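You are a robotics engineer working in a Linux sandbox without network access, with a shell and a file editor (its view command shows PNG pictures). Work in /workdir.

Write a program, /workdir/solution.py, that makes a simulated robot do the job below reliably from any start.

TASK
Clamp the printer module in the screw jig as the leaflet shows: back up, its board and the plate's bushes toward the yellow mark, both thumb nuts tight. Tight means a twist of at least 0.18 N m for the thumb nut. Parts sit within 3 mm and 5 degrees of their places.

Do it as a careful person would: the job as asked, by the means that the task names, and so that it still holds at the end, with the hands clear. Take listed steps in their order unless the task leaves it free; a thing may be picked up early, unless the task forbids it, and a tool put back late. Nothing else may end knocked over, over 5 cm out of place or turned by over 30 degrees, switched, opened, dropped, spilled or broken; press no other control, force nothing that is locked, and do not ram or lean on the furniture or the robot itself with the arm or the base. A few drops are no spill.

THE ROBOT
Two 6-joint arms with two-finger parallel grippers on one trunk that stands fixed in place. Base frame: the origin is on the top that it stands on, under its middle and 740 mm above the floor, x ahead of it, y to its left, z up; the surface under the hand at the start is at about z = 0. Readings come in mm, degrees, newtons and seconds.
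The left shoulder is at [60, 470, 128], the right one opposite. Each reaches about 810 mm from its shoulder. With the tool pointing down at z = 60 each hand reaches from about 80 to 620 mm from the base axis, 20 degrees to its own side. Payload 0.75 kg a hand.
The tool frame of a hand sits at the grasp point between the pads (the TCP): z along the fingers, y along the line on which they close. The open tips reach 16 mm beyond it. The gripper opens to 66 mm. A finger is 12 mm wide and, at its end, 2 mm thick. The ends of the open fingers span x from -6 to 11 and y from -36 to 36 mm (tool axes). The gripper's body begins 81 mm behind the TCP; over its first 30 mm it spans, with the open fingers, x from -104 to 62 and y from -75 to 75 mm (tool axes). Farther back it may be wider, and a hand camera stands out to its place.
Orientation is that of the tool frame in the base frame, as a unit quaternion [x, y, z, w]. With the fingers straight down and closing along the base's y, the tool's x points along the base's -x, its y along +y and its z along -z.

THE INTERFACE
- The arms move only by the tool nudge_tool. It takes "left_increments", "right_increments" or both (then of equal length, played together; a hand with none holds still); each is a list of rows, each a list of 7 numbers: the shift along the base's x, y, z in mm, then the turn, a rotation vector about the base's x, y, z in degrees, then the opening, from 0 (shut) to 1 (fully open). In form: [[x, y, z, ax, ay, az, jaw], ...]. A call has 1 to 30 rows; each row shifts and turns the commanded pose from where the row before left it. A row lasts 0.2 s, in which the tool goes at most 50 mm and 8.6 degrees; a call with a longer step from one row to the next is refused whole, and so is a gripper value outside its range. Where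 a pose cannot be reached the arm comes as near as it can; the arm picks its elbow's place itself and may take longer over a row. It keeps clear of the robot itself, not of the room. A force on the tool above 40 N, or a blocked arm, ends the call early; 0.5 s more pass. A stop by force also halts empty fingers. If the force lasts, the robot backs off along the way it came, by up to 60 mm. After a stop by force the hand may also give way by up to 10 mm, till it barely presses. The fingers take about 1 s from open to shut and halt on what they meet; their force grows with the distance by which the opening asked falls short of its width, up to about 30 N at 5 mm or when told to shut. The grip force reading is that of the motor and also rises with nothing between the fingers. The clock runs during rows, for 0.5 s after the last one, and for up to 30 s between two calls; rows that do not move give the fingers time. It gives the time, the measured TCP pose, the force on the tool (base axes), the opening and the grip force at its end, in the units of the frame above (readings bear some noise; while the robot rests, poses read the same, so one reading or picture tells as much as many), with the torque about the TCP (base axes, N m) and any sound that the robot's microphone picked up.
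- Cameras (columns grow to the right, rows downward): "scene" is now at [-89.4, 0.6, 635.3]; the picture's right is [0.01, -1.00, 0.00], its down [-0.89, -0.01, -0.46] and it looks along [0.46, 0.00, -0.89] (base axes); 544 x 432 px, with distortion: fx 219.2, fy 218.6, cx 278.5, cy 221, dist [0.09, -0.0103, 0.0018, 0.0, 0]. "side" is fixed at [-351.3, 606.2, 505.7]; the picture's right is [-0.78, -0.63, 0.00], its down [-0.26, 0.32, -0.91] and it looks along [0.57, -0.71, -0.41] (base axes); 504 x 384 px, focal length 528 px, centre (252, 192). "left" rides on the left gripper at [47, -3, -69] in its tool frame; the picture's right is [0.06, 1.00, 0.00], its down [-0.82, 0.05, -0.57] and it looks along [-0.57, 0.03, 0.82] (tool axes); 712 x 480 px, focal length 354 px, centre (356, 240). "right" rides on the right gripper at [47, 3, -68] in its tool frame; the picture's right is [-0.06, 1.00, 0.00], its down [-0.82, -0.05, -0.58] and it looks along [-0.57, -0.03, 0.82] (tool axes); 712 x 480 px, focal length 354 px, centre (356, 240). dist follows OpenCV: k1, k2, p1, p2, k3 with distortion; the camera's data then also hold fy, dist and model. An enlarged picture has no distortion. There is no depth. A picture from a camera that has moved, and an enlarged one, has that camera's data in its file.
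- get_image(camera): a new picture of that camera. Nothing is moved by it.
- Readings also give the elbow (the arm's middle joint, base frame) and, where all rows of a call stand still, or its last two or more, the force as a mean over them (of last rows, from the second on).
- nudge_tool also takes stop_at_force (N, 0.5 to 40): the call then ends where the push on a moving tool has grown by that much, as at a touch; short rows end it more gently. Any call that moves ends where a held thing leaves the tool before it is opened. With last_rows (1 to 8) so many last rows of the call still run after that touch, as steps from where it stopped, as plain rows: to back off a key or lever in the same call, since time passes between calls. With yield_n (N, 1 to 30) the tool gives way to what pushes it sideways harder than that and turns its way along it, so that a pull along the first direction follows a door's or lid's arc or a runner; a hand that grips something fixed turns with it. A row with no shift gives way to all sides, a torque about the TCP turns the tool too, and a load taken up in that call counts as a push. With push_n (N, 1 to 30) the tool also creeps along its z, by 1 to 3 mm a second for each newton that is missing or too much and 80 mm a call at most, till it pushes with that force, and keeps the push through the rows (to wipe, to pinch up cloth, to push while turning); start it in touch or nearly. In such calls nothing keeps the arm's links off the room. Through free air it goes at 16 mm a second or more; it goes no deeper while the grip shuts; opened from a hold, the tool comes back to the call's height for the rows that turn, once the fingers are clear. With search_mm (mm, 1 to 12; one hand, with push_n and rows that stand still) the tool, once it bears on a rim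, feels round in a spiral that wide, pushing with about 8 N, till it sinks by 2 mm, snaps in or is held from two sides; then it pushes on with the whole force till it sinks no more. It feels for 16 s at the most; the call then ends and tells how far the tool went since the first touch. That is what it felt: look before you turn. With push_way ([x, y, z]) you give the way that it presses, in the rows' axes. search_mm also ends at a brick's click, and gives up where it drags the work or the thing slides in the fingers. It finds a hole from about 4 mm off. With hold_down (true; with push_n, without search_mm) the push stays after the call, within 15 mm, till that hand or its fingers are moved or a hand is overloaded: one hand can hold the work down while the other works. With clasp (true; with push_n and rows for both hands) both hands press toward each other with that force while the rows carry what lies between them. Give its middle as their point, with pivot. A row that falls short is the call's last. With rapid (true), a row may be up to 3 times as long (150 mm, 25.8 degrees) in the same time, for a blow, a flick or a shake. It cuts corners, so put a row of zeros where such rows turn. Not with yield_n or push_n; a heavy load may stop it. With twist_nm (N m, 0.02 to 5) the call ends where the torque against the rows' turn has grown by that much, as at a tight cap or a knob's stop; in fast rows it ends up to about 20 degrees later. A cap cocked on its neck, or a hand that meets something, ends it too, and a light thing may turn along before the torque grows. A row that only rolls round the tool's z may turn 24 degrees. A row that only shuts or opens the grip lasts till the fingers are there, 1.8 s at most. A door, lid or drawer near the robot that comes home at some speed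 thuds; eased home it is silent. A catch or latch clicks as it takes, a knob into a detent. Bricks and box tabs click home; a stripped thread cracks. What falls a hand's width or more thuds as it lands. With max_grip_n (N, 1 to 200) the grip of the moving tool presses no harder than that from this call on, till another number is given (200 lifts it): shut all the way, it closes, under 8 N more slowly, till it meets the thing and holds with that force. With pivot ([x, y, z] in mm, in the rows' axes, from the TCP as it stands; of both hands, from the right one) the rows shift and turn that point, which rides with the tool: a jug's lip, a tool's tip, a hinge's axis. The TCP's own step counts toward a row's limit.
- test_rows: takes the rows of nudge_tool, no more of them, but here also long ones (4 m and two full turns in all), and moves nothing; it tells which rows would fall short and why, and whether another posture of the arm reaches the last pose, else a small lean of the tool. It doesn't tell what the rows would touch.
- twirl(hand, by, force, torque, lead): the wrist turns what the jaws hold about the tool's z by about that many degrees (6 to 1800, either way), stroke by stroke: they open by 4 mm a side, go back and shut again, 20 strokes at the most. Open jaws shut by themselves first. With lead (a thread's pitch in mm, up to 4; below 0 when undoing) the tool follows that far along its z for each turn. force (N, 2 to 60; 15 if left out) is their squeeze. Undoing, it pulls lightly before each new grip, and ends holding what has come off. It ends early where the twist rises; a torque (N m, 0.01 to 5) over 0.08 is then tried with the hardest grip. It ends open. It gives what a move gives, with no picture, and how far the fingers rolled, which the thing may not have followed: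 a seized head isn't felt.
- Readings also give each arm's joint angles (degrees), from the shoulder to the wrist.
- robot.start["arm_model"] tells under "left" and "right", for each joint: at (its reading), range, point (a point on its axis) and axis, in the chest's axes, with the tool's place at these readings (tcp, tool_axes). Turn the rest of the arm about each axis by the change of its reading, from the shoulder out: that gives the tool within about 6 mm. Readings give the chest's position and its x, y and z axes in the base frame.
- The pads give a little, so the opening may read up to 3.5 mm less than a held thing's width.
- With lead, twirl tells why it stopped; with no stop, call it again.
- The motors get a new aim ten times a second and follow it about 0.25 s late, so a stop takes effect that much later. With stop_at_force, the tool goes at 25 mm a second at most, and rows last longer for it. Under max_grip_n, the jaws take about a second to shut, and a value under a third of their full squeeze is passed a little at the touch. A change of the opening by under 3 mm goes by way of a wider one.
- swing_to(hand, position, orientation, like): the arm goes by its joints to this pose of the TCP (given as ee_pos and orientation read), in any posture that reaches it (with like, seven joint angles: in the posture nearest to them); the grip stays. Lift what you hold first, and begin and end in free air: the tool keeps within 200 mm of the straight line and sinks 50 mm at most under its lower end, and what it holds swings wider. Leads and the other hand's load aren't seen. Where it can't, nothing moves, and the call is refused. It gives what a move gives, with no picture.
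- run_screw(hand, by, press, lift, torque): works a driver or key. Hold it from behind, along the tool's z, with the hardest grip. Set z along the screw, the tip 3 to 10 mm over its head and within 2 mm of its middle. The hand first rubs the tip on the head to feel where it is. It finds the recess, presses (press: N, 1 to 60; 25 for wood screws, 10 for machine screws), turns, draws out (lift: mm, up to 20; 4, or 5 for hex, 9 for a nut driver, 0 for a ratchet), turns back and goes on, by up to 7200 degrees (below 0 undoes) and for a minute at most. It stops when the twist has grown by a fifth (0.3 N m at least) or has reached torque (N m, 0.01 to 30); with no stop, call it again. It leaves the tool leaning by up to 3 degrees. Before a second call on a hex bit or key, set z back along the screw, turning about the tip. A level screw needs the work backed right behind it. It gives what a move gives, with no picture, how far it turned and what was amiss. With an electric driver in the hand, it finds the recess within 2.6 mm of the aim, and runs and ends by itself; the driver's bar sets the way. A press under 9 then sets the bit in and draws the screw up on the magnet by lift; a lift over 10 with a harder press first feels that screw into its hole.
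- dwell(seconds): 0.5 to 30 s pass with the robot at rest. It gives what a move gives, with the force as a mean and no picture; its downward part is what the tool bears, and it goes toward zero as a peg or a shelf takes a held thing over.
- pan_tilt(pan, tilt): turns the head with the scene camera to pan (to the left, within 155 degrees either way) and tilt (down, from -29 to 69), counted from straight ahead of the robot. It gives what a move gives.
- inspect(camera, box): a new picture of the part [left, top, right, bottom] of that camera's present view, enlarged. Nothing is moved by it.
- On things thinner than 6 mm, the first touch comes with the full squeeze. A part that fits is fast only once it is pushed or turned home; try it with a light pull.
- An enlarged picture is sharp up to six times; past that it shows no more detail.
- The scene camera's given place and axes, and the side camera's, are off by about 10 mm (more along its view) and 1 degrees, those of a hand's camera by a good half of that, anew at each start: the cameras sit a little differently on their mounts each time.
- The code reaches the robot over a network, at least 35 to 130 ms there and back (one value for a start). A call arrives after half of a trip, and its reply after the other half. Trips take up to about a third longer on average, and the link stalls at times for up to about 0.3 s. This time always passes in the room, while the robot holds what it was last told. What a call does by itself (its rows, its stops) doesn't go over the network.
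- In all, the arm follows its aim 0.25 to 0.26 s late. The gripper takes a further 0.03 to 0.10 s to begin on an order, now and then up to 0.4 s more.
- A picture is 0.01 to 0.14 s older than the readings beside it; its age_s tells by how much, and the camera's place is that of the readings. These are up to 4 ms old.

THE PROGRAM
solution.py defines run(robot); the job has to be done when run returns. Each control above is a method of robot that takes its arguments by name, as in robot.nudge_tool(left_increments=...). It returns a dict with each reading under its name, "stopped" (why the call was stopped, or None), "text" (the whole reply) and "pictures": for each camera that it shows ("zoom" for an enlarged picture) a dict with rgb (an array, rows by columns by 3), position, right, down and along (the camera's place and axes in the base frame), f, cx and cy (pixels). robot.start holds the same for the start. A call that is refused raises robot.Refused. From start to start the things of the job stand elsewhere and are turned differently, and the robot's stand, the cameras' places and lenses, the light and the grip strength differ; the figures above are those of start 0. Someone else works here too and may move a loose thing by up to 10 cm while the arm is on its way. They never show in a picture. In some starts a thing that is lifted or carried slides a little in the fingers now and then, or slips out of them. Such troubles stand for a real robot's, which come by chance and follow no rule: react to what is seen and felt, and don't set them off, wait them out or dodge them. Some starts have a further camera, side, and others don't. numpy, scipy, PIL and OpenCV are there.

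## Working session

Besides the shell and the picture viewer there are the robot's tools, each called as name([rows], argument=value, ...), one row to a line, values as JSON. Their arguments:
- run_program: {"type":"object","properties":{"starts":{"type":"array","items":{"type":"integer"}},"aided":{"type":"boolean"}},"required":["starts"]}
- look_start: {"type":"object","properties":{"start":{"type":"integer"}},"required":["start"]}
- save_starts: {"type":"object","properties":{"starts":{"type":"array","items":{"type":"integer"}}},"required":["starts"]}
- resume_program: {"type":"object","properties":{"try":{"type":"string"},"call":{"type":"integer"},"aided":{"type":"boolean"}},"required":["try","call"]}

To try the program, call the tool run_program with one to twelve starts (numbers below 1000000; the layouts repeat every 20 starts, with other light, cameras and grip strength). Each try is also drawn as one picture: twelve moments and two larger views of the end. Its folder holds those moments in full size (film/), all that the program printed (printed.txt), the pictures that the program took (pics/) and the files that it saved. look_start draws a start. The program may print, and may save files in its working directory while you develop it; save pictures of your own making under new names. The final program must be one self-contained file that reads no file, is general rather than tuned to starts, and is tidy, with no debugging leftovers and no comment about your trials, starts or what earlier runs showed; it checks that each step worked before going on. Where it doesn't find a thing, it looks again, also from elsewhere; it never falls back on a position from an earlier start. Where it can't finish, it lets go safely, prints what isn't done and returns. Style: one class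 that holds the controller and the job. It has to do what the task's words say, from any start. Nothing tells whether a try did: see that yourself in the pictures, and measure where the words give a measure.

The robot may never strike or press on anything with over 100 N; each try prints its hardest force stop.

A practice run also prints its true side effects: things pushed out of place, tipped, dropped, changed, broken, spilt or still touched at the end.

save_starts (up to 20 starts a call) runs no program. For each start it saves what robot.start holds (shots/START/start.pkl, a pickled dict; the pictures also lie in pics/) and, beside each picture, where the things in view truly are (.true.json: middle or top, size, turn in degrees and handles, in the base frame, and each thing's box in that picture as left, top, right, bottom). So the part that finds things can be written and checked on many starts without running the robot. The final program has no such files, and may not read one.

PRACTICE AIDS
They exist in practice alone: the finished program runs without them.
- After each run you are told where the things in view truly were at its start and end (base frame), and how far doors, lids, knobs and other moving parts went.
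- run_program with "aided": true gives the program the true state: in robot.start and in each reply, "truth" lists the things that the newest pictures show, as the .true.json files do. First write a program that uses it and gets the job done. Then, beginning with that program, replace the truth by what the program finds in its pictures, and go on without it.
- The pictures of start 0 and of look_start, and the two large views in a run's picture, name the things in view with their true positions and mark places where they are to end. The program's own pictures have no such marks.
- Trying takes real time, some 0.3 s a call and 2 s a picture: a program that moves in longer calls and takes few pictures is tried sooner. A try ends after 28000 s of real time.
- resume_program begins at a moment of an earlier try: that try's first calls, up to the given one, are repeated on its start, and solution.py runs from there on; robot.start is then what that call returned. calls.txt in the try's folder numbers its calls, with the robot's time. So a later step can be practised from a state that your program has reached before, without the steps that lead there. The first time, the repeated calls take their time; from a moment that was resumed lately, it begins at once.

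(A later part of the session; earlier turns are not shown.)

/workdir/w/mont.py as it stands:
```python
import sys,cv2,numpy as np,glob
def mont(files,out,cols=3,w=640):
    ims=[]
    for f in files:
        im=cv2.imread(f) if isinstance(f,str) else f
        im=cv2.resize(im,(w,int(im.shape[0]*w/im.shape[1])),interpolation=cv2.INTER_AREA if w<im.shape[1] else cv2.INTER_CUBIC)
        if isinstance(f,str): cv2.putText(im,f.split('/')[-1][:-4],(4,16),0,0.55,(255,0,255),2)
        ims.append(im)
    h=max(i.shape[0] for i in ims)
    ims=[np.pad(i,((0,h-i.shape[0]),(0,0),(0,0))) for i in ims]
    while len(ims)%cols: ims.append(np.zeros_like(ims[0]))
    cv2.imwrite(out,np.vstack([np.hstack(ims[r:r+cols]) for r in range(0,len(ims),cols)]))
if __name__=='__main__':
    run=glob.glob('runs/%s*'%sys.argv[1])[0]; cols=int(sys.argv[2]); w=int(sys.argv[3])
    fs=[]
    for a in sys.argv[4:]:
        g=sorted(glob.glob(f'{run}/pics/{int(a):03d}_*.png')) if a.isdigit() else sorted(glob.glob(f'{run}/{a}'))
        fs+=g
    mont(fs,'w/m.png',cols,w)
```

run_program(starts=[119,169,174,161,162,164,167,168,170,171,172,173], aided=true)

```text
start 119: the program ran to its end; ended at 592 s after 380 calls; force stops 0; side effects: none; picture: runs/027_start119/film.png
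truly, at the start (base frame, mm): module nest middle [94.0, 181.0, 11.0], turned 125.0 degrees; bare printer module middle [243.0, 102.0, 16.0], turned 108.0 degrees; guide plate middle [275.0, -447.0, 11.0], turned 82.0 degrees; thumb nut middle [250.0, -248.0, 8.0], turned -54.0 degrees; thumb nut middle [316.0, -22.0, 8.0], turned 148.0 degrees; printer cover middle [365.0, 510.0, 18.0], turned -86.0 degrees; solder reel middle [415.0, -510.0, 15.0], turned 130.0 degrees; terminal leaflet middle [538.0, 660.0, 133.0], turned -90.0 degrees; pink display cloth middle [494.0, 338.0, 20.0]; display middle [265.0, 525.0, 5.0], turned -93.0 degrees; top case middle [215.0, 400.0, 16.0], turned -88.0 degrees; solder reel middle [525.0, -540.0, 15.0], turned 170.0 degrees; solder reel middle [445.0, -600.0, 15.0], turned 90.0 degrees; keypad middle [170.0, 525.0, 7.0], turned -85.0 degrees; bottom case middle [245.0, 660.0, 25.0], turned -90.0 degrees; screw jig leaflet middle [504.0, -60.0, 133.0], turned -92.0 degrees
truly, at the end (base frame, mm): module nest middle [215.0, -90.0, 23.0], turned 90.0 degrees; bare printer module middle [216.0, -90.0, 33.0], turned 90.0 degrees; guide plate middle [222.0, -89.0, 60.0], turned -90.0 degrees; thumb nut middle [215.0, -148.0, 63.0], turned 29.0 degrees; thumb nut middle [215.0, -32.0, 63.0], turned -124.0 degrees; printer cover middle [365.0, 510.0, 18.0], turned -86.0 degrees; top case middle [215.0, 400.0, 16.0], turned -88.0 degrees; pink display cloth middle [494.0, 338.0, 20.0]; solder reel middle [415.0, -510.0, 15.0], turned 130.0 degrees; display middle [265.0, 525.0, 5.0], turned -93.0 degrees; keypad middle [170.0, 525.0, 7.0], turned -85.0 degrees; solder reel middle [525.0, -540.0, 15.0], turned 170.0 degrees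; solder reel middle [445.0, -600.0, 15.0], turned 90.0 degrees; terminal leaflet middle [538.0, 660.0, 133.0], turned -90.0 degrees; bottom case middle [245.0, 660.0, 25.0], turned -90.0 degrees; screw jig leaflet middle [504.0, -60.0, 133.0], turned -92.0 degrees
The module is clamped and both nuts are tight.
troubles ['the module is not where it was']

start 169: the program ran to its end; ended at 580 s after 354 calls; force stops 0; side effects: none; picture: runs/027_start169/film.png
truly, at the start (base frame, mm): module nest middle [444.0, 35.0, 11.0], turned -79.0 degrees; bare printer module middle [347.0, 223.0, 16.0], turned 87.0 degrees; guide plate middle [282.0, -339.0, 11.0], turned 82.0 degrees; thumb nut middle [357.0, 134.0, 8.0], turned -85.0 degrees; thumb nut middle [180.0, -36.0, 8.0], turned 87.0 degrees; screw jig leaflet middle [630.0, 28.0, 133.0], turned -90.0 degrees; solder reel middle [515.0, -410.0, 15.0], turned 130.0 degrees
truly, at the end (base frame, mm): module nest middle [315.0, 10.0, 23.0], turned -90.0 degrees; bare printer module middle [317.0, 10.0, 33.0], turned 90.0 degrees; guide plate middle [323.0, 11.0, 60.0], turned -90.0 degrees; thumb nut middle [315.0, 68.0, 63.0], turned -3.0 degrees; thumb nut middle [315.0, -48.0, 63.0], turned 128.0 degrees; top case middle [315.0, 500.0, 16.0], turned -88.0 degrees; solder reel middle [515.0, -410.0, 15.0], turned 130.0 degrees; solder reel middle [545.0, -500.0, 15.0], turned 90.0 degrees; pink display cloth middle [594.0, 438.0, 20.0]; display middle [365.0, 625.0, 5.0], turned -93.0 degrees; printer cover middle [465.0, 610.0, 18.0], turned -86.0 degrees; keypad middle [270.0, 625.0, 7.0], turned -85.0 degrees; solder reel middle [625.0, -440.0, 15.0], turned 170.0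 degrees; bottom case middle [345.0, 760.0, 25.0], turned -90.0 degrees
The module is clamped and both nuts are tight.
troubles []

start 174: the program ran to its end; ended at 653 s after 422 calls; force stops 0; side effects: none; picture: runs/027_start174/film.png
truly, at the start (base frame, mm): module nest middle [257.0, 183.0, 11.0], turned -76.0 degrees; bare printer module middle [413.0, 117.0, 16.0], turned 69.0 degrees; guide plate middle [169.0, -314.0, 11.0], turned 13.0 degrees; thumb nut middle [395.0, -295.0, 8.0], turned -55.0 degrees; thumb nut middle [341.0, -226.0, 8.0], turned 165.0 degrees; screw jig leaflet middle [615.0, -57.0, 133.0], turned -89.0 degrees; top case middle [315.0, 400.0, 16.0], turned -88.0 degrees; solder reel middle [515.0, -510.0, 15.0], turned 130.0 degrees; pink display cloth middle [594.0, 338.0, 20.0]
truly, at the end (base frame, mm): module nest middle [315.0, -90.0, 23.0], turned 90.0 degrees; bare printer module middle [317.0, -90.0, 33.0], turned 91.0 degrees; guide plate middle [322.0, -89.0, 60.0], turned -90.0 degrees; thumb nut middle [315.0, -32.0, 63.0], turned 87.0 degrees; thumb nut middle [315.0, -148.0, 63.0], turned -95.0 degrees; top case middle [315.0, 400.0, 16.0], turned -88.0 degrees; display middle [365.0, 525.0, 5.0], turned -93.0 degrees; keypad middle [270.0, 525.0, 7.0], turned -85.0 degrees; printer cover middle [465.0, 510.0, 18.0], turned -86.0 degrees; solder reel middle [515.0, -510.0, 15.0], turned 130.0 degrees; pink display cloth middle [594.0, 338.0, 20.0]; bottom case middle [345.0, 660.0, 25.0], turned -90.0 degrees; solder reel middle [545.0, -600.0, 15.0], turned 90.0 degrees; solder reel middle [625.0, -540.0, 15.0], turned 170.0 degrees; terminal leaflet middle [638.0, 660.0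, 133.0], turned -90.0 degrees; screw jig leaflet middle [615.0, -57.0, 133.0], turned -89.0 degrees
The module is clamped and both nuts are tight.
troubles ['the plate is not where it was', 'the plate is not in the hand as it should be', 'the right arm was stopped', 'the nut 1 is not in the hand as it should be', 'the right arm was stopped']

start 161: the program ran to its end; ended at 630 s after 413 calls; force stops 0; side effects: none; picture: runs/027_start161/film.png
truly, at the start (base frame, mm): module nest middle [388.0, 226.0, 11.0], turned 57.0 degrees; bare printer module middle [431.0, 55.0, 16.0], turned 58.0 degrees; guide plate middle [379.0, -269.0, 11.0], turned -32.0 degrees; thumb nut middle [201.0, -122.0, 8.0], turned -144.0 degrees; thumb nut middle [405.0, -81.0, 8.0], turned -44.0 degrees; screw jig leaflet middle [607.0, -62.0, 133.0], turned -92.0 degrees; top case middle [315.0, 400.0, 16.0], turned -88.0 degrees
truly, at the end (base frame, mm): module nest middle [315.0, -90.0, 23.0], turned -90.0 degrees; bare printer module middle [318.0, -90.0, 33.0], turned 90.0 degrees; guide plate middle [322.0, -90.0, 60.0], turned -90.0 degrees; thumb nut middle [315.0, -32.0, 63.0], turned -69.0 degrees; thumb nut middle [315.0, -148.0, 63.0], turned 80.0 degrees; top case middle [315.0, 400.0, 16.0], turned -88.0 degrees; display middle [365.0, 525.0, 5.0], turned -93.0 degrees; keypad middle [270.0, 525.0, 7.0], turned -85.0 degrees; printer cover middle [465.0, 510.0, 18.0], turned -86.0 degrees; solder reel middle [515.0, -510.0, 15.0], turned 130.0 degrees; pink display cloth middle [594.0, 338.0, 20.0]; bottom case middle [345.0, 660.0, 25.0], turned -90.0 degrees; solder reel middle [545.0, -600.0, 15.0], turned 90.0 degrees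; solder reel middle [625.0, -540.0, 15.0], turned 170.0 degrees; terminal leaflet middle [639.0, 660.0, 133.0], turned -90.0 degrees; screw jig leaflet middle [607.0, -62.0, 133.0], turned -92.0 degrees
The module is clamped and both nuts are tight.
troubles []

start 162: the program ran to its end; ended at 921 s after 578 calls; force stops 0; side effects: none; picture: runs/027_start162/film.png
truly, at the start (base frame, mm): module nest middle [55.0, 201.0, 11.0], turned 148.0 degrees; bare printer module middle [323.0, 233.0, 16.0], turned 100.0 degrees; guide plate middle [327.0, -245.0, 11.0], turned 131.0 degrees; thumb nut middle [193.0, -153.0, 8.0], turned 117.0 degrees; thumb nut middle [321.0, -146.0, 8.0], turned -91.0 degrees; screw jig leaflet middle [580.0, -19.0, 133.0], turned -91.0 degrees; solder reel middle [465.0, -410.0, 15.0], turned 130.0 degrees; pink display cloth middle [544.0, 438.0, 20.0]
truly, at the end (base frame, mm): module nest middle [265.0, 10.0, 23.0], turned -90.0 degrees; bare printer module middle [268.0, 11.0, 33.0], turned 90.0 degrees; guide plate middle [273.0, 10.0, 60.0], turned -90.0 degrees; thumb nut middle [265.0, -48.0, 63.0], turned -161.0 degrees; thumb nut middle [265.0, 68.0, 63.0], turned 16.0 degrees; solder reel middle [465.0, -410.0, 15.0], turned 130.0 degrees; top case middle [265.0, 500.0, 16.0], turned -88.0 degrees; solder reel middle [495.0, -500.0, 15.0], turned 90.0 degrees; pink display cloth middle [544.0, 438.0, 20.0]; solder reel middle [575.0, -440.0, 15.0], turned 170.0 degrees; printer cover middle [415.0, 610.0, 18.0], turned -86.0 degrees; display middle [315.0, 625.0, 5.0], turned -93.0 degrees; keypad middle [220.0, 625.0, 7.0], turned -85.0 degrees
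The module is clamped and both nuts are tight.
troubles ['the nest is not where it was', 'the nest does not go into its place']

start 164: the program ran to its end; ended at 543 s after 341 calls; force stops 0; side effects: none; picture: runs/027_start164/film.png
truly, at the start (base frame, mm): module nest middle [246.0, 227.0, 11.0], turned 58.0 degrees; bare printer module middle [436.0, 130.0, 16.0], turned 85.0 degrees; guide plate middle [184.0, -243.0, 11.0], turned 66.0 degrees; thumb nut middle [430.0, -131.0, 8.0], turned 49.0 degrees; thumb nut middle [354.0, -232.0, 8.0], turned -166.0 degrees; screw jig leaflet middle [608.0, -111.0, 133.0], turned -90.0 degrees; top case middle [315.0, 400.0, 16.0], turned -88.0 degrees; solder reel middle [515.0, -510.0, 15.0], turned 130.0 degrees; pink display cloth middle [594.0, 338.0, 20.0]
truly, at the end (base frame, mm): module nest middle [315.0, -90.0, 23.0], turned -90.0 degrees; bare printer module middle [318.0, -91.0, 33.0], turned 90.0 degrees; guide plate middle [322.0, -90.0, 60.0], turned -90.0 degrees; thumb nut middle [315.0, -148.0, 63.0], turned 147.0 degrees; thumb nut middle [315.0, -32.0, 63.0], turned -93.0 degrees; top case middle [315.0, 400.0, 16.0], turned -88.0 degrees; display middle [365.0, 525.0, 5.0], turned -93.0 degrees; keypad middle [270.0, 525.0, 7.0], turned -85.0 degrees; printer cover middle [465.0, 510.0, 18.0], turned -86.0 degrees; solder reel middle [515.0, -510.0, 15.0], turned 130.0 degrees; pink display cloth middle [594.0, 338.0, 20.0]; bottom case middle [345.0, 660.0, 25.0], turned -90.0 degrees; solder reel middle [545.0, -600.0, 15.0], turned 90.0 degrees; screw jig leaflet middle [608.0, -111.0, 133.0], turned -90.0 degrees; solder reel middle [625.0, -540.0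, 15.0], turned 170.0 degrees; terminal leaflet middle [639.0, 660.0, 133.0], turned -90.0 degrees
The module is clamped and both nuts are tight.
troubles []

start 167: the program ran to its end; ended at 656 s after 425 calls; force stops 0; side effects: none; picture: runs/027_start167/film.png
truly, at the start (base frame, mm): module nest middle [205.0, 192.0, 11.0], turned 66.0 degrees; bare printer module middle [333.0, 180.0, 16.0], turned 82.0 degrees; guide plate middle [160.0, -92.0, 11.0], turned -120.0 degrees; thumb nut middle [458.0, -15.0, 8.0], turned 27.0 degrees; thumb nut middle [349.0, -183.0, 8.0], turned -155.0 degrees; screw jig leaflet middle [599.0, 18.0, 133.0], turned -88.0 degrees; top case middle [315.0, 500.0, 16.0], turned -88.0 degrees; solder reel middle [515.0, -410.0, 15.0], turned 130.0 degrees; pink display cloth middle [594.0, 438.0, 20.0]
truly, at the end (base frame, mm): module nest middle [315.0, 10.0, 23.0], turned 90.0 degrees; bare printer module middle [317.0, 11.0, 33.0], turned 90.0 degrees; guide plate middle [323.0, 10.0, 60.0], turned -90.0 degrees; thumb nut middle [315.0, 68.0, 63.0], turned 97.0 degrees; thumb nut middle [315.0, -48.0, 63.0], turned -47.0 degrees; top case middle [315.0, 500.0, 16.0], turned -88.0 degrees; solder reel middle [515.0, -410.0, 15.0], turned 130.0 degrees; solder reel middle [545.0, -500.0, 15.0], turned 90.0 degrees; pink display cloth middle [594.0, 438.0, 20.0]; display middle [365.0, 625.0, 5.0], turned -93.0 degrees; printer cover middle [465.0, 610.0, 18.0], turned -86.0 degrees; keypad middle [270.0, 625.0, 7.0], turned -85.0 degrees; solder reel middle [625.0, -440.0, 15.0], turned 170.0 degrees; bottom case middle [345.0, 760.0, 25.0], turned -90.0 degrees
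The module is clamped and both nuts are tight.
troubles ['the right arm was stopped']

start 168: the program ran to its end; ended at 394 s after 374 calls; force stops 0; side effects: none; picture: runs/027_start168/film.png
truly, at the start (base frame, mm): module nest middle [130.0, -9.0, 11.0], turned 98.0 degrees; bare printer module middle [408.0, 163.0, 16.0], turned 89.0 degrees; guide plate middle [281.0, -322.0, 11.0], turned -164.0 degrees; thumb nut middle [430.0, -148.0, 8.0], turned -57.0 degrees; thumb nut middle [220.0, -103.0, 8.0], turned -79.0 degrees; screw jig leaflet middle [624.0, -40.0, 133.0], turned -90.0 degrees; solder reel middle [515.0, -460.0, 15.0], turned 130.0 degrees; solder reel middle [545.0, -550.0, 15.0], turned 90.0 degrees; solder reel middle [625.0, -490.0, 15.0], turned 170.0 degrees
truly, at the end (base frame, mm): module nest middle [130.0, -9.0, 11.0], turned 98.0 degrees; bare printer module middle [408.0, 163.0, 16.0], turned 89.0 degrees; guide plate middle [281.0, -322.0, 11.0], turned -164.0 degrees; thumb nut middle [430.0, -148.0, 8.0], turned -57.0 degrees; thumb nut middle [220.0, -103.0, 8.0], turned -79.0 degrees; top case middle [315.0, 450.0, 16.0], turned -88.0 degrees; solder reel middle [515.0, -460.0, 15.0], turned 130.0 degrees; display middle [365.0, 575.0, 5.0], turned -93.0 degrees; keypad middle [270.0, 575.0, 7.0], turned -85.0 degrees; printer cover middle [465.0, 560.0, 18.0], turned -86.0 degrees; pink display cloth middle [594.0, 388.0, 20.0]; solder reel middle [545.0, -550.0, 15.0], turned 90.0 degrees; solder reel middle [625.0, -490.0, 15.0], turned 170.0 degrees; bottom case middle [345.0, 710.0, 25.0], turned -90.0 degrees
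Not done: the nest is not in the jig; the module is not in the jig; the plate is not in the jig; the nut 1 is not in the jig; the nut 2 is not in the jig
troubles ['the jig is not to be seen', 'the jig is not to be seen', 'the jig is not to be seen', 'the jig is not to be seen', 'the jig is not to be seen', 'the jig is not to be seen', 'the jig is not to be seen', 'the jig is not to be seen', 'the jig is not to be seen', 'the jig is not to be seen', 'the jig is not to be seen', 'the jig is not to be seen']

start 170: the program ran to its end; ended at 594 s after 364 calls; force stops 0; side effects: none; picture: runs/027_start170/film.png
truly, at the start (base frame, mm): module nest middle [285.0, 190.0, 11.0], turned 151.0 degrees; bare printer module middle [435.0, 196.0, 16.0], turned 82.0 degrees; guide plate middle [428.0, -65.0, 11.0], turned -118.0 degrees; thumb nut middle [227.0, 53.0, 8.0], turned -31.0 degrees; thumb nut middle [405.0, -228.0, 8.0], turned -42.0 degrees; screw jig leaflet middle [624.0, 10.0, 133.0], turned -90.0 degrees; solder reel middle [515.0, -410.0, 15.0], turned 130.0 degrees; top case middle [315.0, 500.0, 16.0], turned -88.0 degrees
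truly, at the end (base frame, mm): module nest middle [315.0, 10.0, 23.0], turned 90.0 degrees; bare printer module middle [318.0, 10.0, 33.0], turned 90.0 degrees; guide plate middle [323.0, 11.0, 60.0], turned -90.0 degrees; thumb nut middle [315.0, 68.0, 63.0], turned 17.0 degrees; thumb nut middle [315.0, -48.0, 63.0], turned 63.0 degrees; top case middle [315.0, 500.0, 16.0], turned -88.0 degrees; solder reel middle [515.0, -410.0, 15.0], turned 130.0 degrees; solder reel middle [545.0, -500.0, 15.0], turned 90.0 degrees; pink display cloth middle [594.0, 438.0, 20.0]; display middle [365.0, 625.0, 5.0], turned -93.0 degrees; keypad middle [270.0, 625.0, 7.0], turned -85.0 degrees; printer cover middle [465.0, 610.0, 18.0], turned -86.0 degrees; solder reel middle [625.0, -440.0, 15.0], turned 170.0 degrees; bottom case middle [345.0, 760.0, 25.0], turned -90.0 degrees
The module is clamped and both nuts are tight.
troubles ['the nest is not where it was']

start 171: the program ran to its end; ended at 598 s after 381 calls; force stops 0; side effects: none; picture: runs/027_start171/film.png
truly, at the start (base frame, mm): module nest middle [242.0, 222.0, 11.0], turned 143.0 degrees; bare printer module middle [426.0, 168.0, 16.0], turned 102.0 degrees; guide plate middle [362.0, -218.0, 11.0], turned 93.0 degrees; thumb nut middle [229.0, 101.0, 8.0], turned -91.0 degrees; thumb nut middle [274.0, -137.0, 8.0], turned -117.0 degrees; screw jig leaflet middle [602.0, -71.0, 133.0], turned -95.0 degrees; solder reel middle [515.0, -410.0, 15.0], turned 130.0 degrees; top case middle [315.0, 500.0, 16.0], turned -88.0 degrees
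truly, at the end (base frame, mm): module nest middle [314.0, 10.0, 23.0], turned -90.0 degrees; bare printer module middle [318.0, 11.0, 33.0], turned 90.0 degrees; guide plate middle [323.0, 10.0, 60.0], turned -90.0 degrees; thumb nut middle [315.0, 68.0, 63.0], turned -18.0 degrees; thumb nut middle [315.0, -48.0, 63.0], turned -37.0 degrees; top case middle [315.0, 500.0, 16.0], turned -88.0 degrees; solder reel middle [515.0, -410.0, 15.0], turned 130.0 degrees; solder reel middle [545.0, -500.0, 15.0], turned 90.0 degrees; pink display cloth middle [594.0, 438.0, 20.0]; display middle [365.0, 625.0, 5.0], turned -93.0 degrees; printer cover middle [465.0, 610.0, 18.0], turned -86.0 degrees; keypad middle [270.0, 625.0, 7.0], turned -85.0 degrees; solder reel middle [625.0, -440.0, 15.0], turned 170.0 degrees; screw jig leaflet middle [602.0, -71.0, 133.0], turned -95.0 degrees; bottom case middle [345.0, 760.0, 25.0], turned -90.0 degrees
The module is clamped and both nuts are tight.
troubles []

start 172: the program ran to its end; ended at 537 s after 325 calls; force stops 0; side effects: none; picture: runs/027_start172/film.png
truly, at the start (base frame, mm): module nest middle [299.0, 250.0, 11.0], turned -26.0 degrees; bare printer module middle [380.0, 103.0, 16.0], turned 89.0 degrees; guide plate middle [361.0, -196.0, 11.0], turned 18.0 degrees; thumb nut middle [156.0, 116.0, 8.0], turned -154.0 degrees; thumb nut middle [383.0, -29.0, 8.0], turned -121.0 degrees; screw jig leaflet middle [578.0, -65.0, 133.0], turned -89.0 degrees; top case middle [265.0, 450.0, 16.0], turned -88.0 degrees; pink display cloth middle [544.0, 388.0, 20.0]
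truly, at the end (base frame, mm): module nest middle [265.0, -40.0, 23.0], turned 90.0 degrees; bare printer module middle [268.0, -40.0, 33.0], turned 90.0 degrees; guide plate middle [273.0, -39.0, 60.0], turned -90.0 degrees; thumb nut middle [265.0, 18.0, 63.0], turned -97.0 degrees; thumb nut middle [265.0, -98.0, 63.0], turned -42.0 degrees; top case middle [265.0, 450.0, 16.0], turned -88.0 degrees; solder reel middle [465.0, -460.0, 15.0], turned 130.0 degrees; pink display cloth middle [544.0, 388.0, 20.0]; printer cover middle [415.0, 560.0, 18.0], turned -86.0 degrees; display middle [315.0, 575.0, 5.0], turned -93.0 degrees; solder reel middle [495.0, -550.0, 15.0], turned 90.0 degrees; keypad middle [220.0, 575.0, 7.0], turned -85.0 degrees; solder reel middle [575.0, -490.0, 15.0], turned 170.0 degrees; bottom case middle [295.0, 710.0, 25.0], turned -90.0 degrees; screw jig leaflet middle [578.0, -65.0, 133.0], turned -89.0 degrees; terminal leaflet middle [588.0, 710.0, 133.0], turned -90.0 degrees
The module is clamped and both nuts are tight.
troubles []

start 173: the program ran to its end; ended at 591 s after 355 calls; force stops 0; side effects: none; picture: runs/027_start173/film.png
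truly, at the start (base frame, mm): module nest middle [203.0, 298.0, 11.0], turned -118.0 degrees; bare printer module middle [351.0, 172.0, 16.0], turned 117.0 degrees; guide plate middle [267.0, -190.0, 11.0], turned -110.0 degrees; thumb nut middle [354.0, 57.0, 8.0], turned 143.0 degrees; thumb nut middle [324.0, -63.0, 8.0], turned 23.0 degrees; screw jig leaflet middle [524.0, 10.0, 133.0], turned -90.0 degrees; solder reel middle [415.0, -410.0, 15.0], turned 130.0 degrees; top case middle [215.0, 500.0, 16.0], turned -88.0 degrees; pink display cloth middle [494.0, 438.0, 20.0]
truly, at the end (base frame, mm): module nest middle [215.0, 10.0, 23.0], turned -90.0 degrees; bare printer module middle [218.0, 11.0, 33.0], turned 90.0 degrees; guide plate middle [223.0, 11.0, 60.0], turned -90.0 degrees; thumb nut middle [215.0, 68.0, 63.0], turned -148.0 degrees; thumb nut middle [215.0, -48.0, 63.0], turned 111.0 degrees; solder reel middle [415.0, -410.0, 15.0], turned 130.0 degrees; pink display cloth middle [494.0, 438.0, 20.0]; solder reel middle [445.0, -500.0, 15.0], turned 90.0 degrees; top case middle [215.0, 500.0, 16.0], turned -88.0 degrees; solder reel middle [525.0, -440.0, 15.0], turned 170.0 degrees; printer cover middle [365.0, 610.0, 18.0], turned -86.0 degrees; display middle [265.0, 625.0, 5.0], turned -93.0 degrees; keypad middle [170.0, 625.0, 7.0], turned -85.0 degrees; screw jig leaflet middle [524.0, 10.0, 133.0], turned -90.0 degrees
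The module is clamped and both nuts are tight.
troubles ['the right arm was stopped']
```

```bash
cd /workdir && head -30 runs/027_start168/notes.txt | cut -c1-200; ls runs/027_start168/v0[012]*; python3 w/mont.py 027_start168 3 520 v006.jpg v007.jpg v008.jpg v009.jpg v010.jpg v011.jpg
```

```text
[2|6]     step l 329.9 left [ 1.07  0.25 -0.79  0.23  0.11  0.23] lag [-0.11 -1.42 -0.04 -0.01 -0.22  0.09] F [10.3, -4.6, 4.8]
[4|9]     step r 141.7 left [ 0.23 -0.89  0.39 -0.34 -0.11 -0.11] lag [-0.03 -1.73  0.03 -0.2  -0.17  0.05] F [10.1, 4.0, 6.0]
[10|10] FIND jig False [0. 0. 0.] tilt 0 8 [(0.28, 9), (0.21, 9), (0.21, 7)] 13.3s true []
[11|10] FIND nest True [137.5  -11.09   0.  ] tilt 0 4 [(0.95, 11), (0.95, 11), (0.94, 11)] 4.6s true [('nest', [130.0, -9.0, 11.0], 98.0, 0)]
[12|10] FIND module True [412.75 163.91  -0.  ] tilt 0 4 [(0.95, 12), (0.93, 12), (0.23, 12)] 6.0s true [('module', [408.0, 163.0, 16.0], 89.0, 180)]
[13|10] FIND plate True [ 289.9  -314.27    0.01] tilt 0 4 [(0.86, 13), (0.86, 13), (0.85, 13)] 7.8s true [('plate', [281.0, -322.0, 11.0], -164.0, 0)]
[14|10] FIND nut 1 True [ 229.97 -102.08   -0.  ] tilt 0 6 [(0.93, 14), (0.77, 14), (0.48, 14)] 3.9s true [('nut', [430.0, -148.0, 8.0], -57.0, 0), ('nut', [220.0, -103.0, 8.0], -79.0, 0)]
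[16|10] FIND nut 2 True [ 440.65 -146.07   -0.  ] tilt 0 12 [(0.98, 16), (0.87, 15), (0.86, 15)] 7.1s true [('nut', [430.0, -148.0, 8.0], -57.0, 0), ('nut', [220.0, -103.0, 8.0], -79.0, 0)]
[22|23] FIND jig False [0. 0. 0.] tilt 0 8 [(0.26, 20), (0.24, 20), (0.21, 20)] 21.4s true []
[28|29] FIND jig False [0. 0. 0.] tilt 0 12 [(0.28, 27), (0.18, 25), (0.17, 27)] 21.6s true []
[34|37] FIND jig False [0. 0. 0.] tilt 0 8 [(0.2, 31), (0.19, 32), (0.19, 32)] 12.8s true []
[35|43] grip left 20 -> 20.5 0.0
[36|43]   see left l sup 0.95 n 256 sur 1.16 [ 3.7  -1.7  -1.4  -0.21 -0.33  0.2 ] 
[37|45] grip left 66 -> 65.7 0.0
[38|45]   see left l sup 1.0 n 276 sur 1.15 [ 0.36  0.04 -0.85 -0.1  -0.16 -0.27] 
[39|46] grip right 20 -> 20.0 0.1
[40|46]   see right r sup 1.0 n 255 sur 0.85 [-0.43  1.68  0.31 -0.23  0.32 -0.26] 
[41|49] grip right 66 -> 65.9 0.1
[42|49]   see right r sup 0.95 n 240 sur 2.5 [-0.9  -0.02  2.19 -0.03  0.1   0.13] 
[42|49] TROUBLE the jig is not to be seen
[48|50] FIND jig False [0. 0. 0.] tilt 0 8 [(0.27, 46), (0.25, 46), (0.25, 46)] 10.8s true []
[49|50] FIND nest True [138.58  -9.36   0.  ] tilt 0 4 [(0.95, 49), (0.95, 49), (0.94, 49)] 2.8s true [('nest', [130.0, -9.0, 11.0], 98.0, 0)]
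[50|50] FIND module True [412.97 164.7   -0.  ] tilt 0 4 [(0.94, 50), (0.94, 50), (0.94, 50)] 2.5s true [('module', [408.0, 163.0, 16.0], 89.0, 180)]
[51|50] FIND plate True [ 289.86 -313.8     0.  ] tilt 0 4 [(0.88, 51), (0.88, 51), (0.88, 51)] 3.4s true [('plate', [281.0, -322.0, 11.0], -164.0, 0)]
[52|50] FIND nut 1 True [ 230.33 -101.81   -0.  ] tilt 0 6 [(0.94, 52), (0.77, 52), (0.51, 52)] 2.2s true [('nut', [430.0, -148.0, 8.0], -57.0, 0), ('nut', [220.0, -103.0, 8.0], -79.0, 0)]
[54|50] FIND nut 2 True [ 440.93 -146.1    -0.  ] tilt 0 12 [(0.98, 54), (0.9, 53), (0.85, 53)] 5.0s true [('nut', [430.0, -148.0, 8.0], -57.0, 0), ('nut', [220.0, -103.0, 8.0], -79.0, 0)]
[60|61] FIND jig False [0. 0. 0.] tilt 0 8 [(0.25, 58), (0.21, 58), (0.21, 58)] 14.1s true []
[66|67] FIND jig False [0. 0. 0.] tilt 0 12 [(0.28, 65), (0.18, 63), (0.18, 63)] 15.5s true []
[72|74] FIND jig False [0. 0. 0.] tilt 0 9 [(0.19, 70), (0.19, 70), (0.19, 70)] 13.2s true []
[72|74] TROUBLE the jig is not to be seen
runs/027_start168/v006.jpg
runs/027_start168/v007.jpg
runs/027_start168/v008.jpg
runs/027_start168/v009.jpg
runs/027_start168/v010.jpg
runs/027_start168/v011.jpg
runs/027_start168/v012.jpg
runs/027_start168/v013.jpg
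runs/027_start168/v014.jpg
runs/027_start168/v015.jpg
runs/027_start168/v016.jpg
runs/027_start168/v018.jpg
runs/027_start168/v019.jpg
runs/027_start168/v020.jpg
runs/027_start168/v021.jpg
runs/027_start168/v022.jpg
runs/027_start168/v024.jpg
runs/027_start168/v025.jpg
runs/027_start168/v026.jpg
runs/027_start168/v027.jpg
runs/027_start168/v028.jpg
```

View /workdir/w/m.png

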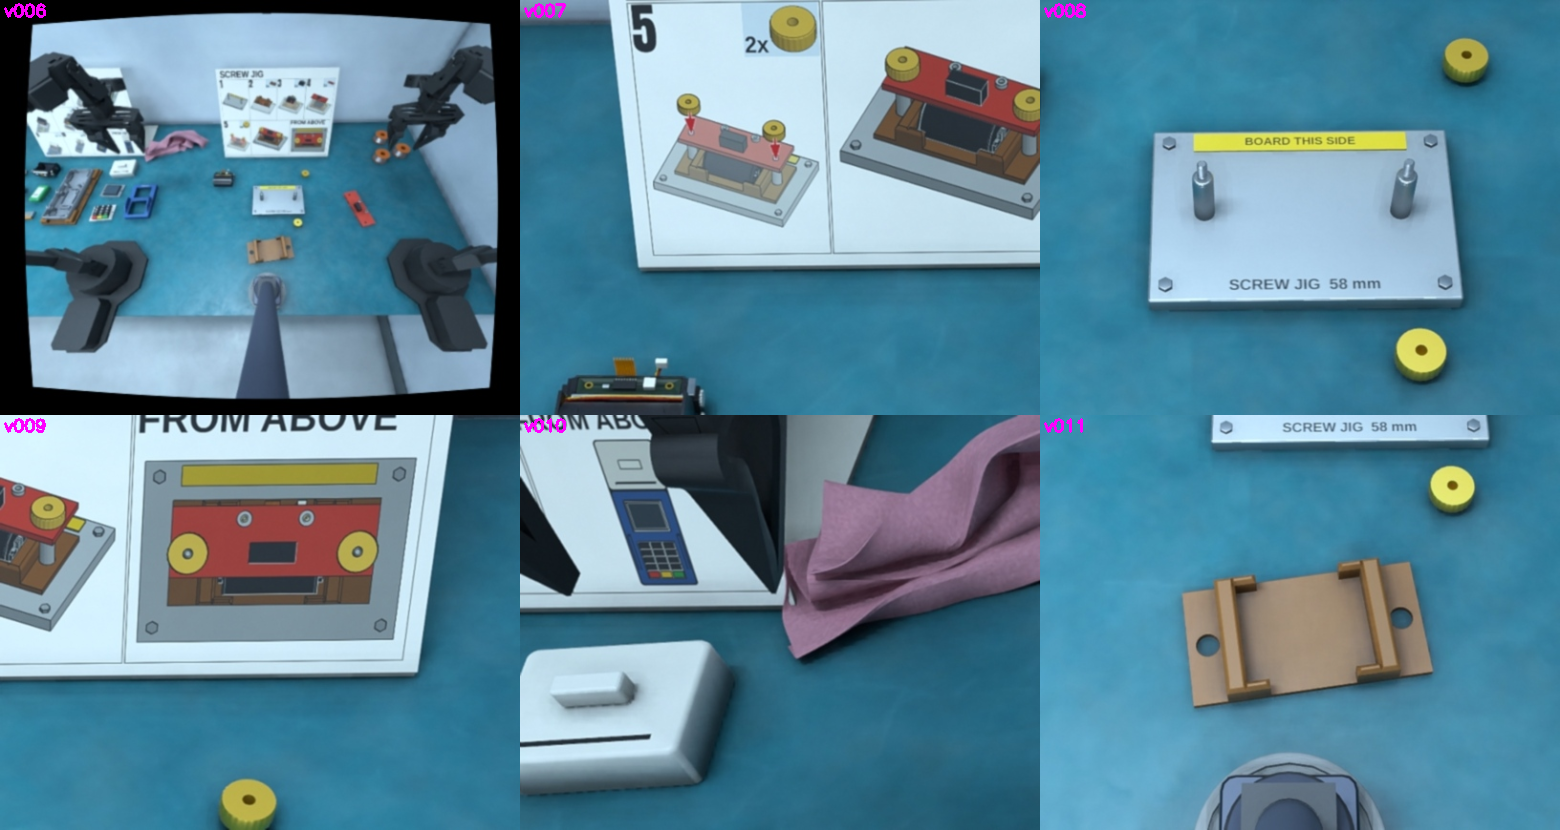

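save_starts(starts=[168,301,302,303,304,305,306,307,308,309,310,311,312,313,314,315,316,317,318,319])

```text
shots/168: start.pkl, pics/000_scene.true.json, pics/000_right.true.json, pics/000_left.true.json, pics/000_side.true.json
shots/301: start.pkl, pics/000_scene.true.json, pics/000_right.true.json, pics/000_left.true.json, pics/000_side.true.json
shots/302: start.pkl, pics/000_scene.true.json, pics/000_right.true.json, pics/000_left.true.json, pics/000_side.true.json
shots/303: start.pkl, pics/000_scene.true.json, pics/000_right.true.json, pics/000_left.true.json, pics/000_side.true.json
shots/304: start.pkl, pics/000_scene.true.json, pics/000_right.true.json, pics/000_left.true.json, pics/000_side.true.json
shots/305: start.pkl, pics/000_scene.true.json, pics/000_right.true.json, pics/000_left.true.json, pics/000_side.true.json
shots/306: start.pkl, pics/000_scene.true.json, pics/000_right.true.json, pics/000_left.true.json, pics/000_side.true.json
shots/307: start.pkl, pics/000_scene.true.json, pics/000_right.true.json, pics/000_left.true.json, pics/000_side.true.json
shots/308: start.pkl, pics/000_scene.true.json, pics/000_right.true.json, pics/000_left.true.json, pics/000_side.true.json
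shots/309: start.pkl, pics/000_scene.true.json, pics/000_right.true.json, pics/000_left.true.json, pics/000_side.true.json
shots/310: start.pkl, pics/000_scene.true.json, pics/000_right.true.json, pics/000_left.true.json, pics/000_side.true.json
shots/311: start.pkl, pics/000_scene.true.json, pics/000_right.true.json, pics/000_left.true.json, pics/000_side.true.json
shots/312: start.pkl, pics/000_scene.true.json, pics/000_right.true.json, pics/000_left.true.json, pics/000_side.true.json
shots/313: start.pkl, pics/000_scene.true.json, pics/000_right.true.json, pics/000_left.true.json, pics/000_side.true.json
shots/314: start.pkl, pics/000_scene.true.json, pics/000_right.true.json, pics/000_left.true.json, pics/000_side.true.json
shots/315: start.pkl, pics/000_scene.true.json, pics/000_right.true.json, pics/000_left.true.json, pics/000_side.true.json
shots/316: start.pkl, pics/000_scene.true.json, pics/000_right.true.json, pics/000_left.true.json, pics/000_side.true.json
shots/317: start.pkl, pics/000_scene.true.json, pics/000_right.true.json, pics/000_left.true.json, pics/000_side.true.json
shots/318: start.pkl, pics/000_scene.true.json, pics/000_right.true.json, pics/000_left.true.json, pics/000_side.true.json
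shots/319: start.pkl, pics/000_scene.true.json, pics/000_right.true.json, pics/000_left.true.json, pics/000_side.true.json
```

save_starts(starts=[320,321,322,323,324,325,326,327,328,329,330,331,332,333,334,335,336,337,338,339])

```text
shots/320: start.pkl, pics/000_scene.true.json, pics/000_right.true.json, pics/000_left.true.json, pics/000_side.true.json
shots/321: start.pkl, pics/000_scene.true.json, pics/000_right.true.json, pics/000_left.true.json, pics/000_side.true.json
shots/322: start.pkl, pics/000_scene.true.json, pics/000_right.true.json, pics/000_left.true.json, pics/000_side.true.json
shots/323: start.pkl, pics/000_scene.true.json, pics/000_right.true.json, pics/000_left.true.json, pics/000_side.true.json
shots/324: start.pkl, pics/000_scene.true.json, pics/000_right.true.json, pics/000_left.true.json, pics/000_side.true.json
shots/325: start.pkl, pics/000_scene.true.json, pics/000_right.true.json, pics/000_left.true.json, pics/000_side.true.json
shots/326: start.pkl, pics/000_scene.true.json, pics/000_right.true.json, pics/000_left.true.json, pics/000_side.true.json
shots/327: start.pkl, pics/000_scene.true.json, pics/000_right.true.json, pics/000_left.true.json, pics/000_side.true.json
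shots/328: start.pkl, pics/000_scene.true.json, pics/000_right.true.json, pics/000_left.true.json, pics/000_side.true.json
shots/329: start.pkl, pics/000_scene.true.json, pics/000_right.true.json, pics/000_left.true.json, pics/000_side.true.json
shots/330: start.pkl, pics/000_scene.true.json, pics/000_right.true.json, pics/000_left.true.json, pics/000_side.true.json
shots/331: start.pkl, pics/000_scene.true.json, pics/000_right.true.json, pics/000_left.true.json, pics/000_side.true.json
shots/332: start.pkl, pics/000_scene.true.json, pics/000_right.true.json, pics/000_left.true.json, pics/000_side.true.json
shots/333: start.pkl, pics/000_scene.true.json, pics/000_right.true.json, pics/000_left.true.json, pics/000_side.true.json
shots/334: start.pkl, pics/000_scene.true.json, pics/000_right.true.json, pics/000_left.true.json, pics/000_side.true.json
shots/335: start.pkl, pics/000_scene.true.json, pics/000_right.true.json, pics/000_left.true.json, pics/000_side.true.json
shots/336: start.pkl, pics/000_scene.true.json, pics/000_right.true.json, pics/000_left.true.json, pics/000_side.true.json
shots/337: start.pkl, pics/000_scene.true.json, pics/000_right.true.json, pics/000_left.true.json, pics/000_side.true.json
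shots/338: start.pkl, pics/000_scene.true.json, pics/000_right.true.json, pics/000_left.true.json, pics/000_side.true.json
shots/339: start.pkl, pics/000_scene.true.json, pics/000_right.true.json, pics/000_left.true.json, pics/000_side.true.json
```

save_starts(starts=[340,341,342,343,344,345,346,347,348,349,350,351,352,353,354,355,356,357,358,359])

```text
shots/340: start.pkl, pics/000_scene.true.json, pics/000_right.true.json, pics/000_left.true.json, pics/000_side.true.json
shots/341: start.pkl, pics/000_scene.true.json, pics/000_right.true.json, pics/000_left.true.json, pics/000_side.true.json
shots/342: start.pkl, pics/000_scene.true.json, pics/000_right.true.json, pics/000_left.true.json, pics/000_side.true.json
shots/343: start.pkl, pics/000_scene.true.json, pics/000_right.true.json, pics/000_left.true.json, pics/000_side.true.json
shots/344: start.pkl, pics/000_scene.true.json, pics/000_right.true.json, pics/000_left.true.json, pics/000_side.true.json
shots/345: start.pkl, pics/000_scene.true.json, pics/000_right.true.json, pics/000_left.true.json, pics/000_side.true.json
shots/346: start.pkl, pics/000_scene.true.json, pics/000_right.true.json, pics/000_left.true.json, pics/000_side.true.json
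shots/347: start.pkl, pics/000_scene.true.json, pics/000_right.true.json, pics/000_left.true.json, pics/000_side.true.json
shots/348: start.pkl, pics/000_scene.true.json, pics/000_right.true.json, pics/000_left.true.json, pics/000_side.true.json
shots/349: start.pkl, pics/000_scene.true.json, pics/000_right.true.json, pics/000_left.true.json, pics/000_side.true.json
shots/350: start.pkl, pics/000_scene.true.json, pics/000_right.true.json, pics/000_left.true.json, pics/000_side.true.json
shots/351: start.pkl, pics/000_scene.true.json, pics/000_right.true.json, pics/000_left.true.json, pics/000_side.true.json
shots/352: start.pkl, pics/000_scene.true.json, pics/000_right.true.json, pics/000_left.true.json, pics/000_side.true.json
shots/353: start.pkl, pics/000_scene.true.json, pics/000_right.true.json, pics/000_left.true.json, pics/000_side.true.json
shots/354: start.pkl, pics/000_scene.true.json, pics/000_right.true.json, pics/000_left.true.json, pics/000_side.true.json
shots/355: start.pkl, pics/000_scene.true.json, pics/000_right.true.json, pics/000_left.true.json, pics/000_side.true.json
shots/356: start.pkl, pics/000_scene.true.json, pics/000_right.true.json, pics/000_left.true.json, pics/000_side.true.json
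shots/357: start.pkl, pics/000_scene.true.json, pics/000_right.true.json, pics/000_left.true.json, pics/000_side.true.json
shots/358: start.pkl, pics/000_scene.true.json, pics/000_right.true.json, pics/000_left.true.json, pics/000_side.true.json
shots/359: start.pkl, pics/000_scene.true.json, pics/000_right.true.json, pics/000_left.true.json, pics/000_side.true.json
```

save_starts(starts=[360,361,362,363,364,365,366,367,368,369,370,371,372,373,374,375,376,377,378,379])

```text
shots/360: start.pkl, pics/000_scene.true.json, pics/000_right.true.json, pics/000_left.true.json, pics/000_side.true.json
shots/361: start.pkl, pics/000_scene.true.json, pics/000_right.true.json, pics/000_left.true.json, pics/000_side.true.json
shots/362: start.pkl, pics/000_scene.true.json, pics/000_right.true.json, pics/000_left.true.json, pics/000_side.true.json
shots/363: start.pkl, pics/000_scene.true.json, pics/000_right.true.json, pics/000_left.true.json, pics/000_side.true.json
shots/364: start.pkl, pics/000_scene.true.json, pics/000_right.true.json, pics/000_left.true.json, pics/000_side.true.json
shots/365: start.pkl, pics/000_scene.true.json, pics/000_right.true.json, pics/000_left.true.json, pics/000_side.true.json
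shots/366: start.pkl, pics/000_scene.true.json, pics/000_right.true.json, pics/000_left.true.json, pics/000_side.true.json
shots/367: start.pkl, pics/000_scene.true.json, pics/000_right.true.json, pics/000_left.true.json, pics/000_side.true.json
shots/368: start.pkl, pics/000_scene.true.json, pics/000_right.true.json, pics/000_left.true.json, pics/000_side.true.json
shots/369: start.pkl, pics/000_scene.true.json, pics/000_right.true.json, pics/000_left.true.json, pics/000_side.true.json
shots/370: start.pkl, pics/000_scene.true.json, pics/000_right.true.json, pics/000_left.true.json, pics/000_side.true.json
shots/371: start.pkl, pics/000_scene.true.json, pics/000_right.true.json, pics/000_left.true.json, pics/000_side.true.json
shots/372: start.pkl, pics/000_scene.true.json, pics/000_right.true.json, pics/000_left.true.json, pics/000_side.true.json
shots/373: start.pkl, pics/000_scene.true.json, pics/000_right.true.json, pics/000_left.true.json, pics/000_side.true.json
shots/374: start.pkl, pics/000_scene.true.json, pics/000_right.true.json, pics/000_left.true.json, pics/000_side.true.json
shots/375: start.pkl, pics/000_scene.true.json, pics/000_right.true.json, pics/000_left.true.json, pics/000_side.true.json
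shots/376: start.pkl, pics/000_scene.true.json, pics/000_right.true.json, pics/000_left.true.json, pics/000_side.true.json
shots/377: start.pkl, pics/000_scene.true.json, pics/000_right.true.json, pics/000_left.true.json, pics/000_side.true.json
shots/378: start.pkl, pics/000_scene.true.json, pics/000_right.true.json, pics/000_left.true.json, pics/000_side.true.json
shots/379: start.pkl, pics/000_scene.true.json, pics/000_right.true.json, pics/000_left.true.json, pics/000_side.true.json
```

```bash
cd /workdir; ls shots | wc -l; ls w; ls shots/168/pics; head -c 1200 shots/168/pics/000_scene.true.json; awk -F'[][|]' '$2>=20 && $2<=75' runs/027_start162/notes.txt | grep -vE "step|trim" | cut -c1-180
```

```text
160
C.pkl
M0.pkl
P.pkl
P2.pkl
a.png
a1.py
a2.py
a3.py
a4.py
a5.py
a6.pkl
a6.py
a7.py
a8.py
a9.py
b.png
b1.py
b2.py
b3.py
b4.py
ba.py
bench.pkl
bench.py
bench_make.py
bench_res
body.py
c1.py
c2.py
c3.py
c4.py
c5.py
cal.py
camerr.py
d1.py
e1.py
e2.py
e3.py
e4.py
ed.py
extra.py
f1.py
f2.py
f3.py
f4.py
forearm.py
h1.txt
h2.txt
held.py
hole.py
hole2.py
hole3.py
holes.pkl
kin.py
lg.py
look.py
m.png
m1.png
m2.png
masks.py
masks2.py
masks3.py
mkstate.py
models.py
mont.py
nestpick.py
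o1.txt
ov.py
ovm.py
plot.py
refit.py
rel.py
stat.py
t1.py
t2.py
txt.py
variants.py
vis.py
wall.py
wall2.py
wire.py
xbase.py
000_left.json
000_left.png
000_left.true.json
000_right.json
000_right.png
000_right.true.json
000_scene.json
000_scene.png
000_scene.true.json
000_side.json
000_side.png
000_side.true.json
{"time_s": 0.0, "things": [{"name": "module nest", "centre": [130.0, -9.0, 11.0], "size": [140.0, 70.0, 21.0], "yaw": 98.0, "tilt": 0, "foot_top_z": [0.0, 21.0], "box": [233, 243, 285, 282]}, {"name": "bare printer module", "centre": [408.0, 163.0, 16.0], "size": [71.0, 62.0, 32.0], "yaw": 89.0, "tilt": 180, "foot_top_z": [0.0, 32.0], "box": [181, 186, 205, 208]}, {"name": "guide plate", "centre": [281.0, -322.0, 11.0], "size": [140.0, 47.0, 22.0], "yaw": -164.0, "tilt": 0, "foot_top_z": [0.0, 22.0], "box": [321, 183, 357, 218]}, {"name": "thumb nut", "centre": [430.0, -148.0, 8.0], "size": [28.0, 28.0, 16.0], "yaw": -57.0, "tilt": 0, "foot_top_z": [0.0, 16.0], "box": [275, 172, 283, 180]}, {"name": "thumb nut", "centre": [220.0, -103.0, 8.0], "size": [28.0, 28.0, 16.0], "yaw": -79.0, "tilt": 0, "foot_top_z": [0.0, 16.0], "box": [277, 223, 286, 232]}, {"name": "screw jig leaflet", "centre": [624.0, -40.0, 133.0], "size": [420.0, 193.0, 265.0], "yaw": -90.0, "tilt": 0, "foot_top_z": [0.0, 265.0], "box": [174, 53, 298, 174]}, {"name": "solder reel", "centre": [515.0, -460.0, 15.0], "size": [54.0, 54.0, 29.0], "yaw": 130.0, "tilt": 0, "foot_top_z": [0.0, 29.0], "box": [342, 136, 359, [20|49]   see left l sup 0.98 n 240 sur 1.82 [-0.74  0.12  1.69  0.3   0.04  0.07] 
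[21|51] grip right 20 -> 20.1 0.0
[22|51]   see right r sup 0.81 n 227 sur 1.43 [ 3.55 -1.37 -6.89 -0.39  0.17 -0.16] 
[23|52] grip right 66 -> 65.6 0.1
[24|52]   see right r sup 0.93 n 272 sur 0.36 [ 0.14 -0.02 -0.28 -0.11  0.05 -0.01] 
[24|52] PLAN nest [ 43.57 217.46  -0.  ] left cost 2.48 grasp [-43.7   21.25  25.56] [-0.   -0.99  0.1 ] to jig [ 0.  0. 12.] 0.6s
[27|60]   see nest l sup 0.96 n 204 sur 1.56 [-6.29 22.53  0.32  2.35 -0.37 -1.01] 
[29|62]   see nest l sup 0.93 n 284 sur 1.97 [-2.69 -1.83  0.72  0.61 -1.23  0.1 ] 
[31|63]   see nest l sup 0.0 n 0 sur 0.0 [-0.  0.  0.  0.  0.  0.] BAD
[31|63]   see+ nest l sup 0.05 n 13 sur 2.95 [ -1.28   6.74   1.21   0.31   2.52 -14.53] BAD
[31|63] TROUBLE the nest is not where it was
[33|66] grip left 32 -> 31.9 0.0
[40|77] FIND nest True [ 98.88 143.58  -0.01] tilt 0 4 [(0.97, 40), (0.97, 40), (0.97, 40)] 4.3s true [('nest', [108.0, 130.0, 11.0], 148.0, 0)]
[41|77] FIND module True [309.19 248.17  -0.  ] tilt 0 4 [(0.96, 41), (0.96, 41), (0.95, 41)] 2.5s true [('module', [323.0, 233.0, 16.0], 100.0, 180)]
[46|77] FIND plate True [ 326.89 -224.76   -0.  ] tilt 0 20 [(0.79, 46), (0.79, 46), (0.79, 46)] 16.0s true [('plate', [327.0, -245.0, 11.0], 131.0, 0)]
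[47|77] FIND nut 1 True [ 186.12 -138.69   -0.  ] tilt 0 6 [(0.93, 47), (0.75, 47), (0.38, 47)] 2.5s true [('nut', [193.0, -153.0, 8.0], 117.0, 0), ('nut', [321.0, -146.0, 8.0], -9
[49|77] FIND nut 2 True [ 314.39 -130.22   -0.  ] tilt 0 12 [(0.97, 49), (0.95, 48), (0.8, 48)] 5.5s true [('nut', [193.0, -153.0, 8.0], 117.0, 0), ('nut', [321.0, -146.0, 8.0], -9
[49|77] PLAN nest [ 99.02 143.47  -0.01] left cost 2.48 grasp [ 43.7  -21.25  25.56] [-0.    0.99  0.1 ] to jig [ 0.  0. 12.] 1.0s
[52|94]   see nest l sup 0.95 n 230 sur 1.06 [-2.83 -3.71  0.84 -0.19  0.55 -0.2 ] 
[54|96]   see nest l sup 0.93 n 291 sur 0.91 [ 0.55 -0.01  0.97 -0.07  0.25  0.05] 
[56|97]   see nest l sup 0.97 n 203 sur 0.73 [ 0.37 -0.1   0.58 -0.15  0.16 -0.13] 
[60|103] grip left 0 -> 11.5 22.3
[62|105]   see nest l sup 0.91 n 161 sur 0.58 [-0.2   0.42  0.44 -0.35  0.44 -0.36] 
[62|105]   see+ nest l sup 0.91 n 160 sur 0.32 [-0.2   0.43  0.46 -0.37  0.45 -0.37] 
[67|115]   see nest l sup 0.9 n 150 sur 0.33 [ 0.04 -0.15 -0.17 -0.08  0.05 -0.06] 
[67|115]   see+ nest l sup 0.91 n 151 sur 0.13 [ 0.06 -0.17 -0.25 -0.2   0.02 -0.06] 
[67|115]   see jig l sup 0.96 n 49 sur 0.97 [ 1.38 -2.76 -0.31 -0.1   0.16 -0.21] 
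[67|115]   true [('nest', [188.0, 14.0, 97.0], -89.0, 1)] est [179.85  25.76  85.13] off [ 2.87 77.6  73.12 -0.19 -0.36  0.22]
[69|117]   see nest l sup 0.94 n 159 sur 0.37 [-0.   -0.08 -0.21 -0.19  0.03  0.01] 
[69|117]   see jig l sup 0.91 n 141 sur 1.48 [ 2.67 -0.58  1.33  0.2   0.06  0.29] 
[69|117]   true [('nest', [266.0, -26.0, 86.0], -90.0, 2)] est [258.48 -14.72  73.7 ] off [-37.63   0.05  61.68   0.45  -0.33  -0.17]
[71|119]   see nest l sup 0.9 n 148 sur 0.09 [ 0.03  0.01  0.01  0.02 -0.05 -0.  ] 
[71|119]   see+ nest l sup 0.9 n 151 sur 0.04 [ 0.04  0.01  0.    0.03 -0.03 -0.01] 
[71|119]   see jig l sup 0.0 n 0 sur 0.0 [0. 0. 0. 0. 0. 0.] BAD
[71|119]   true [('nest', [266.0, 12.0, 88.0], -89.0, 1)] est [258.01  23.3   75.93] off [ 0.4   0.25 63.9  -0.15 -0.14 -0.05]
[73|121]   see nest l sup 0.9 n 144 sur 0.25 [-0.02 -0.06 -0.11 -0.15  0.01  0.03] 
[73|121]   see+ nest l sup 0.9 n 147 sur 0.06 [-0.01 -0.05 -0.13 -0.28  0.02  0.01] 
[73|121]   see jig l sup 1.0 n 61 sur 0.67 [ 0.27  0.29  0.24  0.08 -0.05  0.39] 
[73|121]   stud True [ 1.2 -1.8]
[73|121]   true [('nest', [267.0, 12.0, 66.0], -90.0, 1)] est [259.92  23.38  55.51] off [ 1.98 -0.62 43.48 -0.11  0.45 -0.39]
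```

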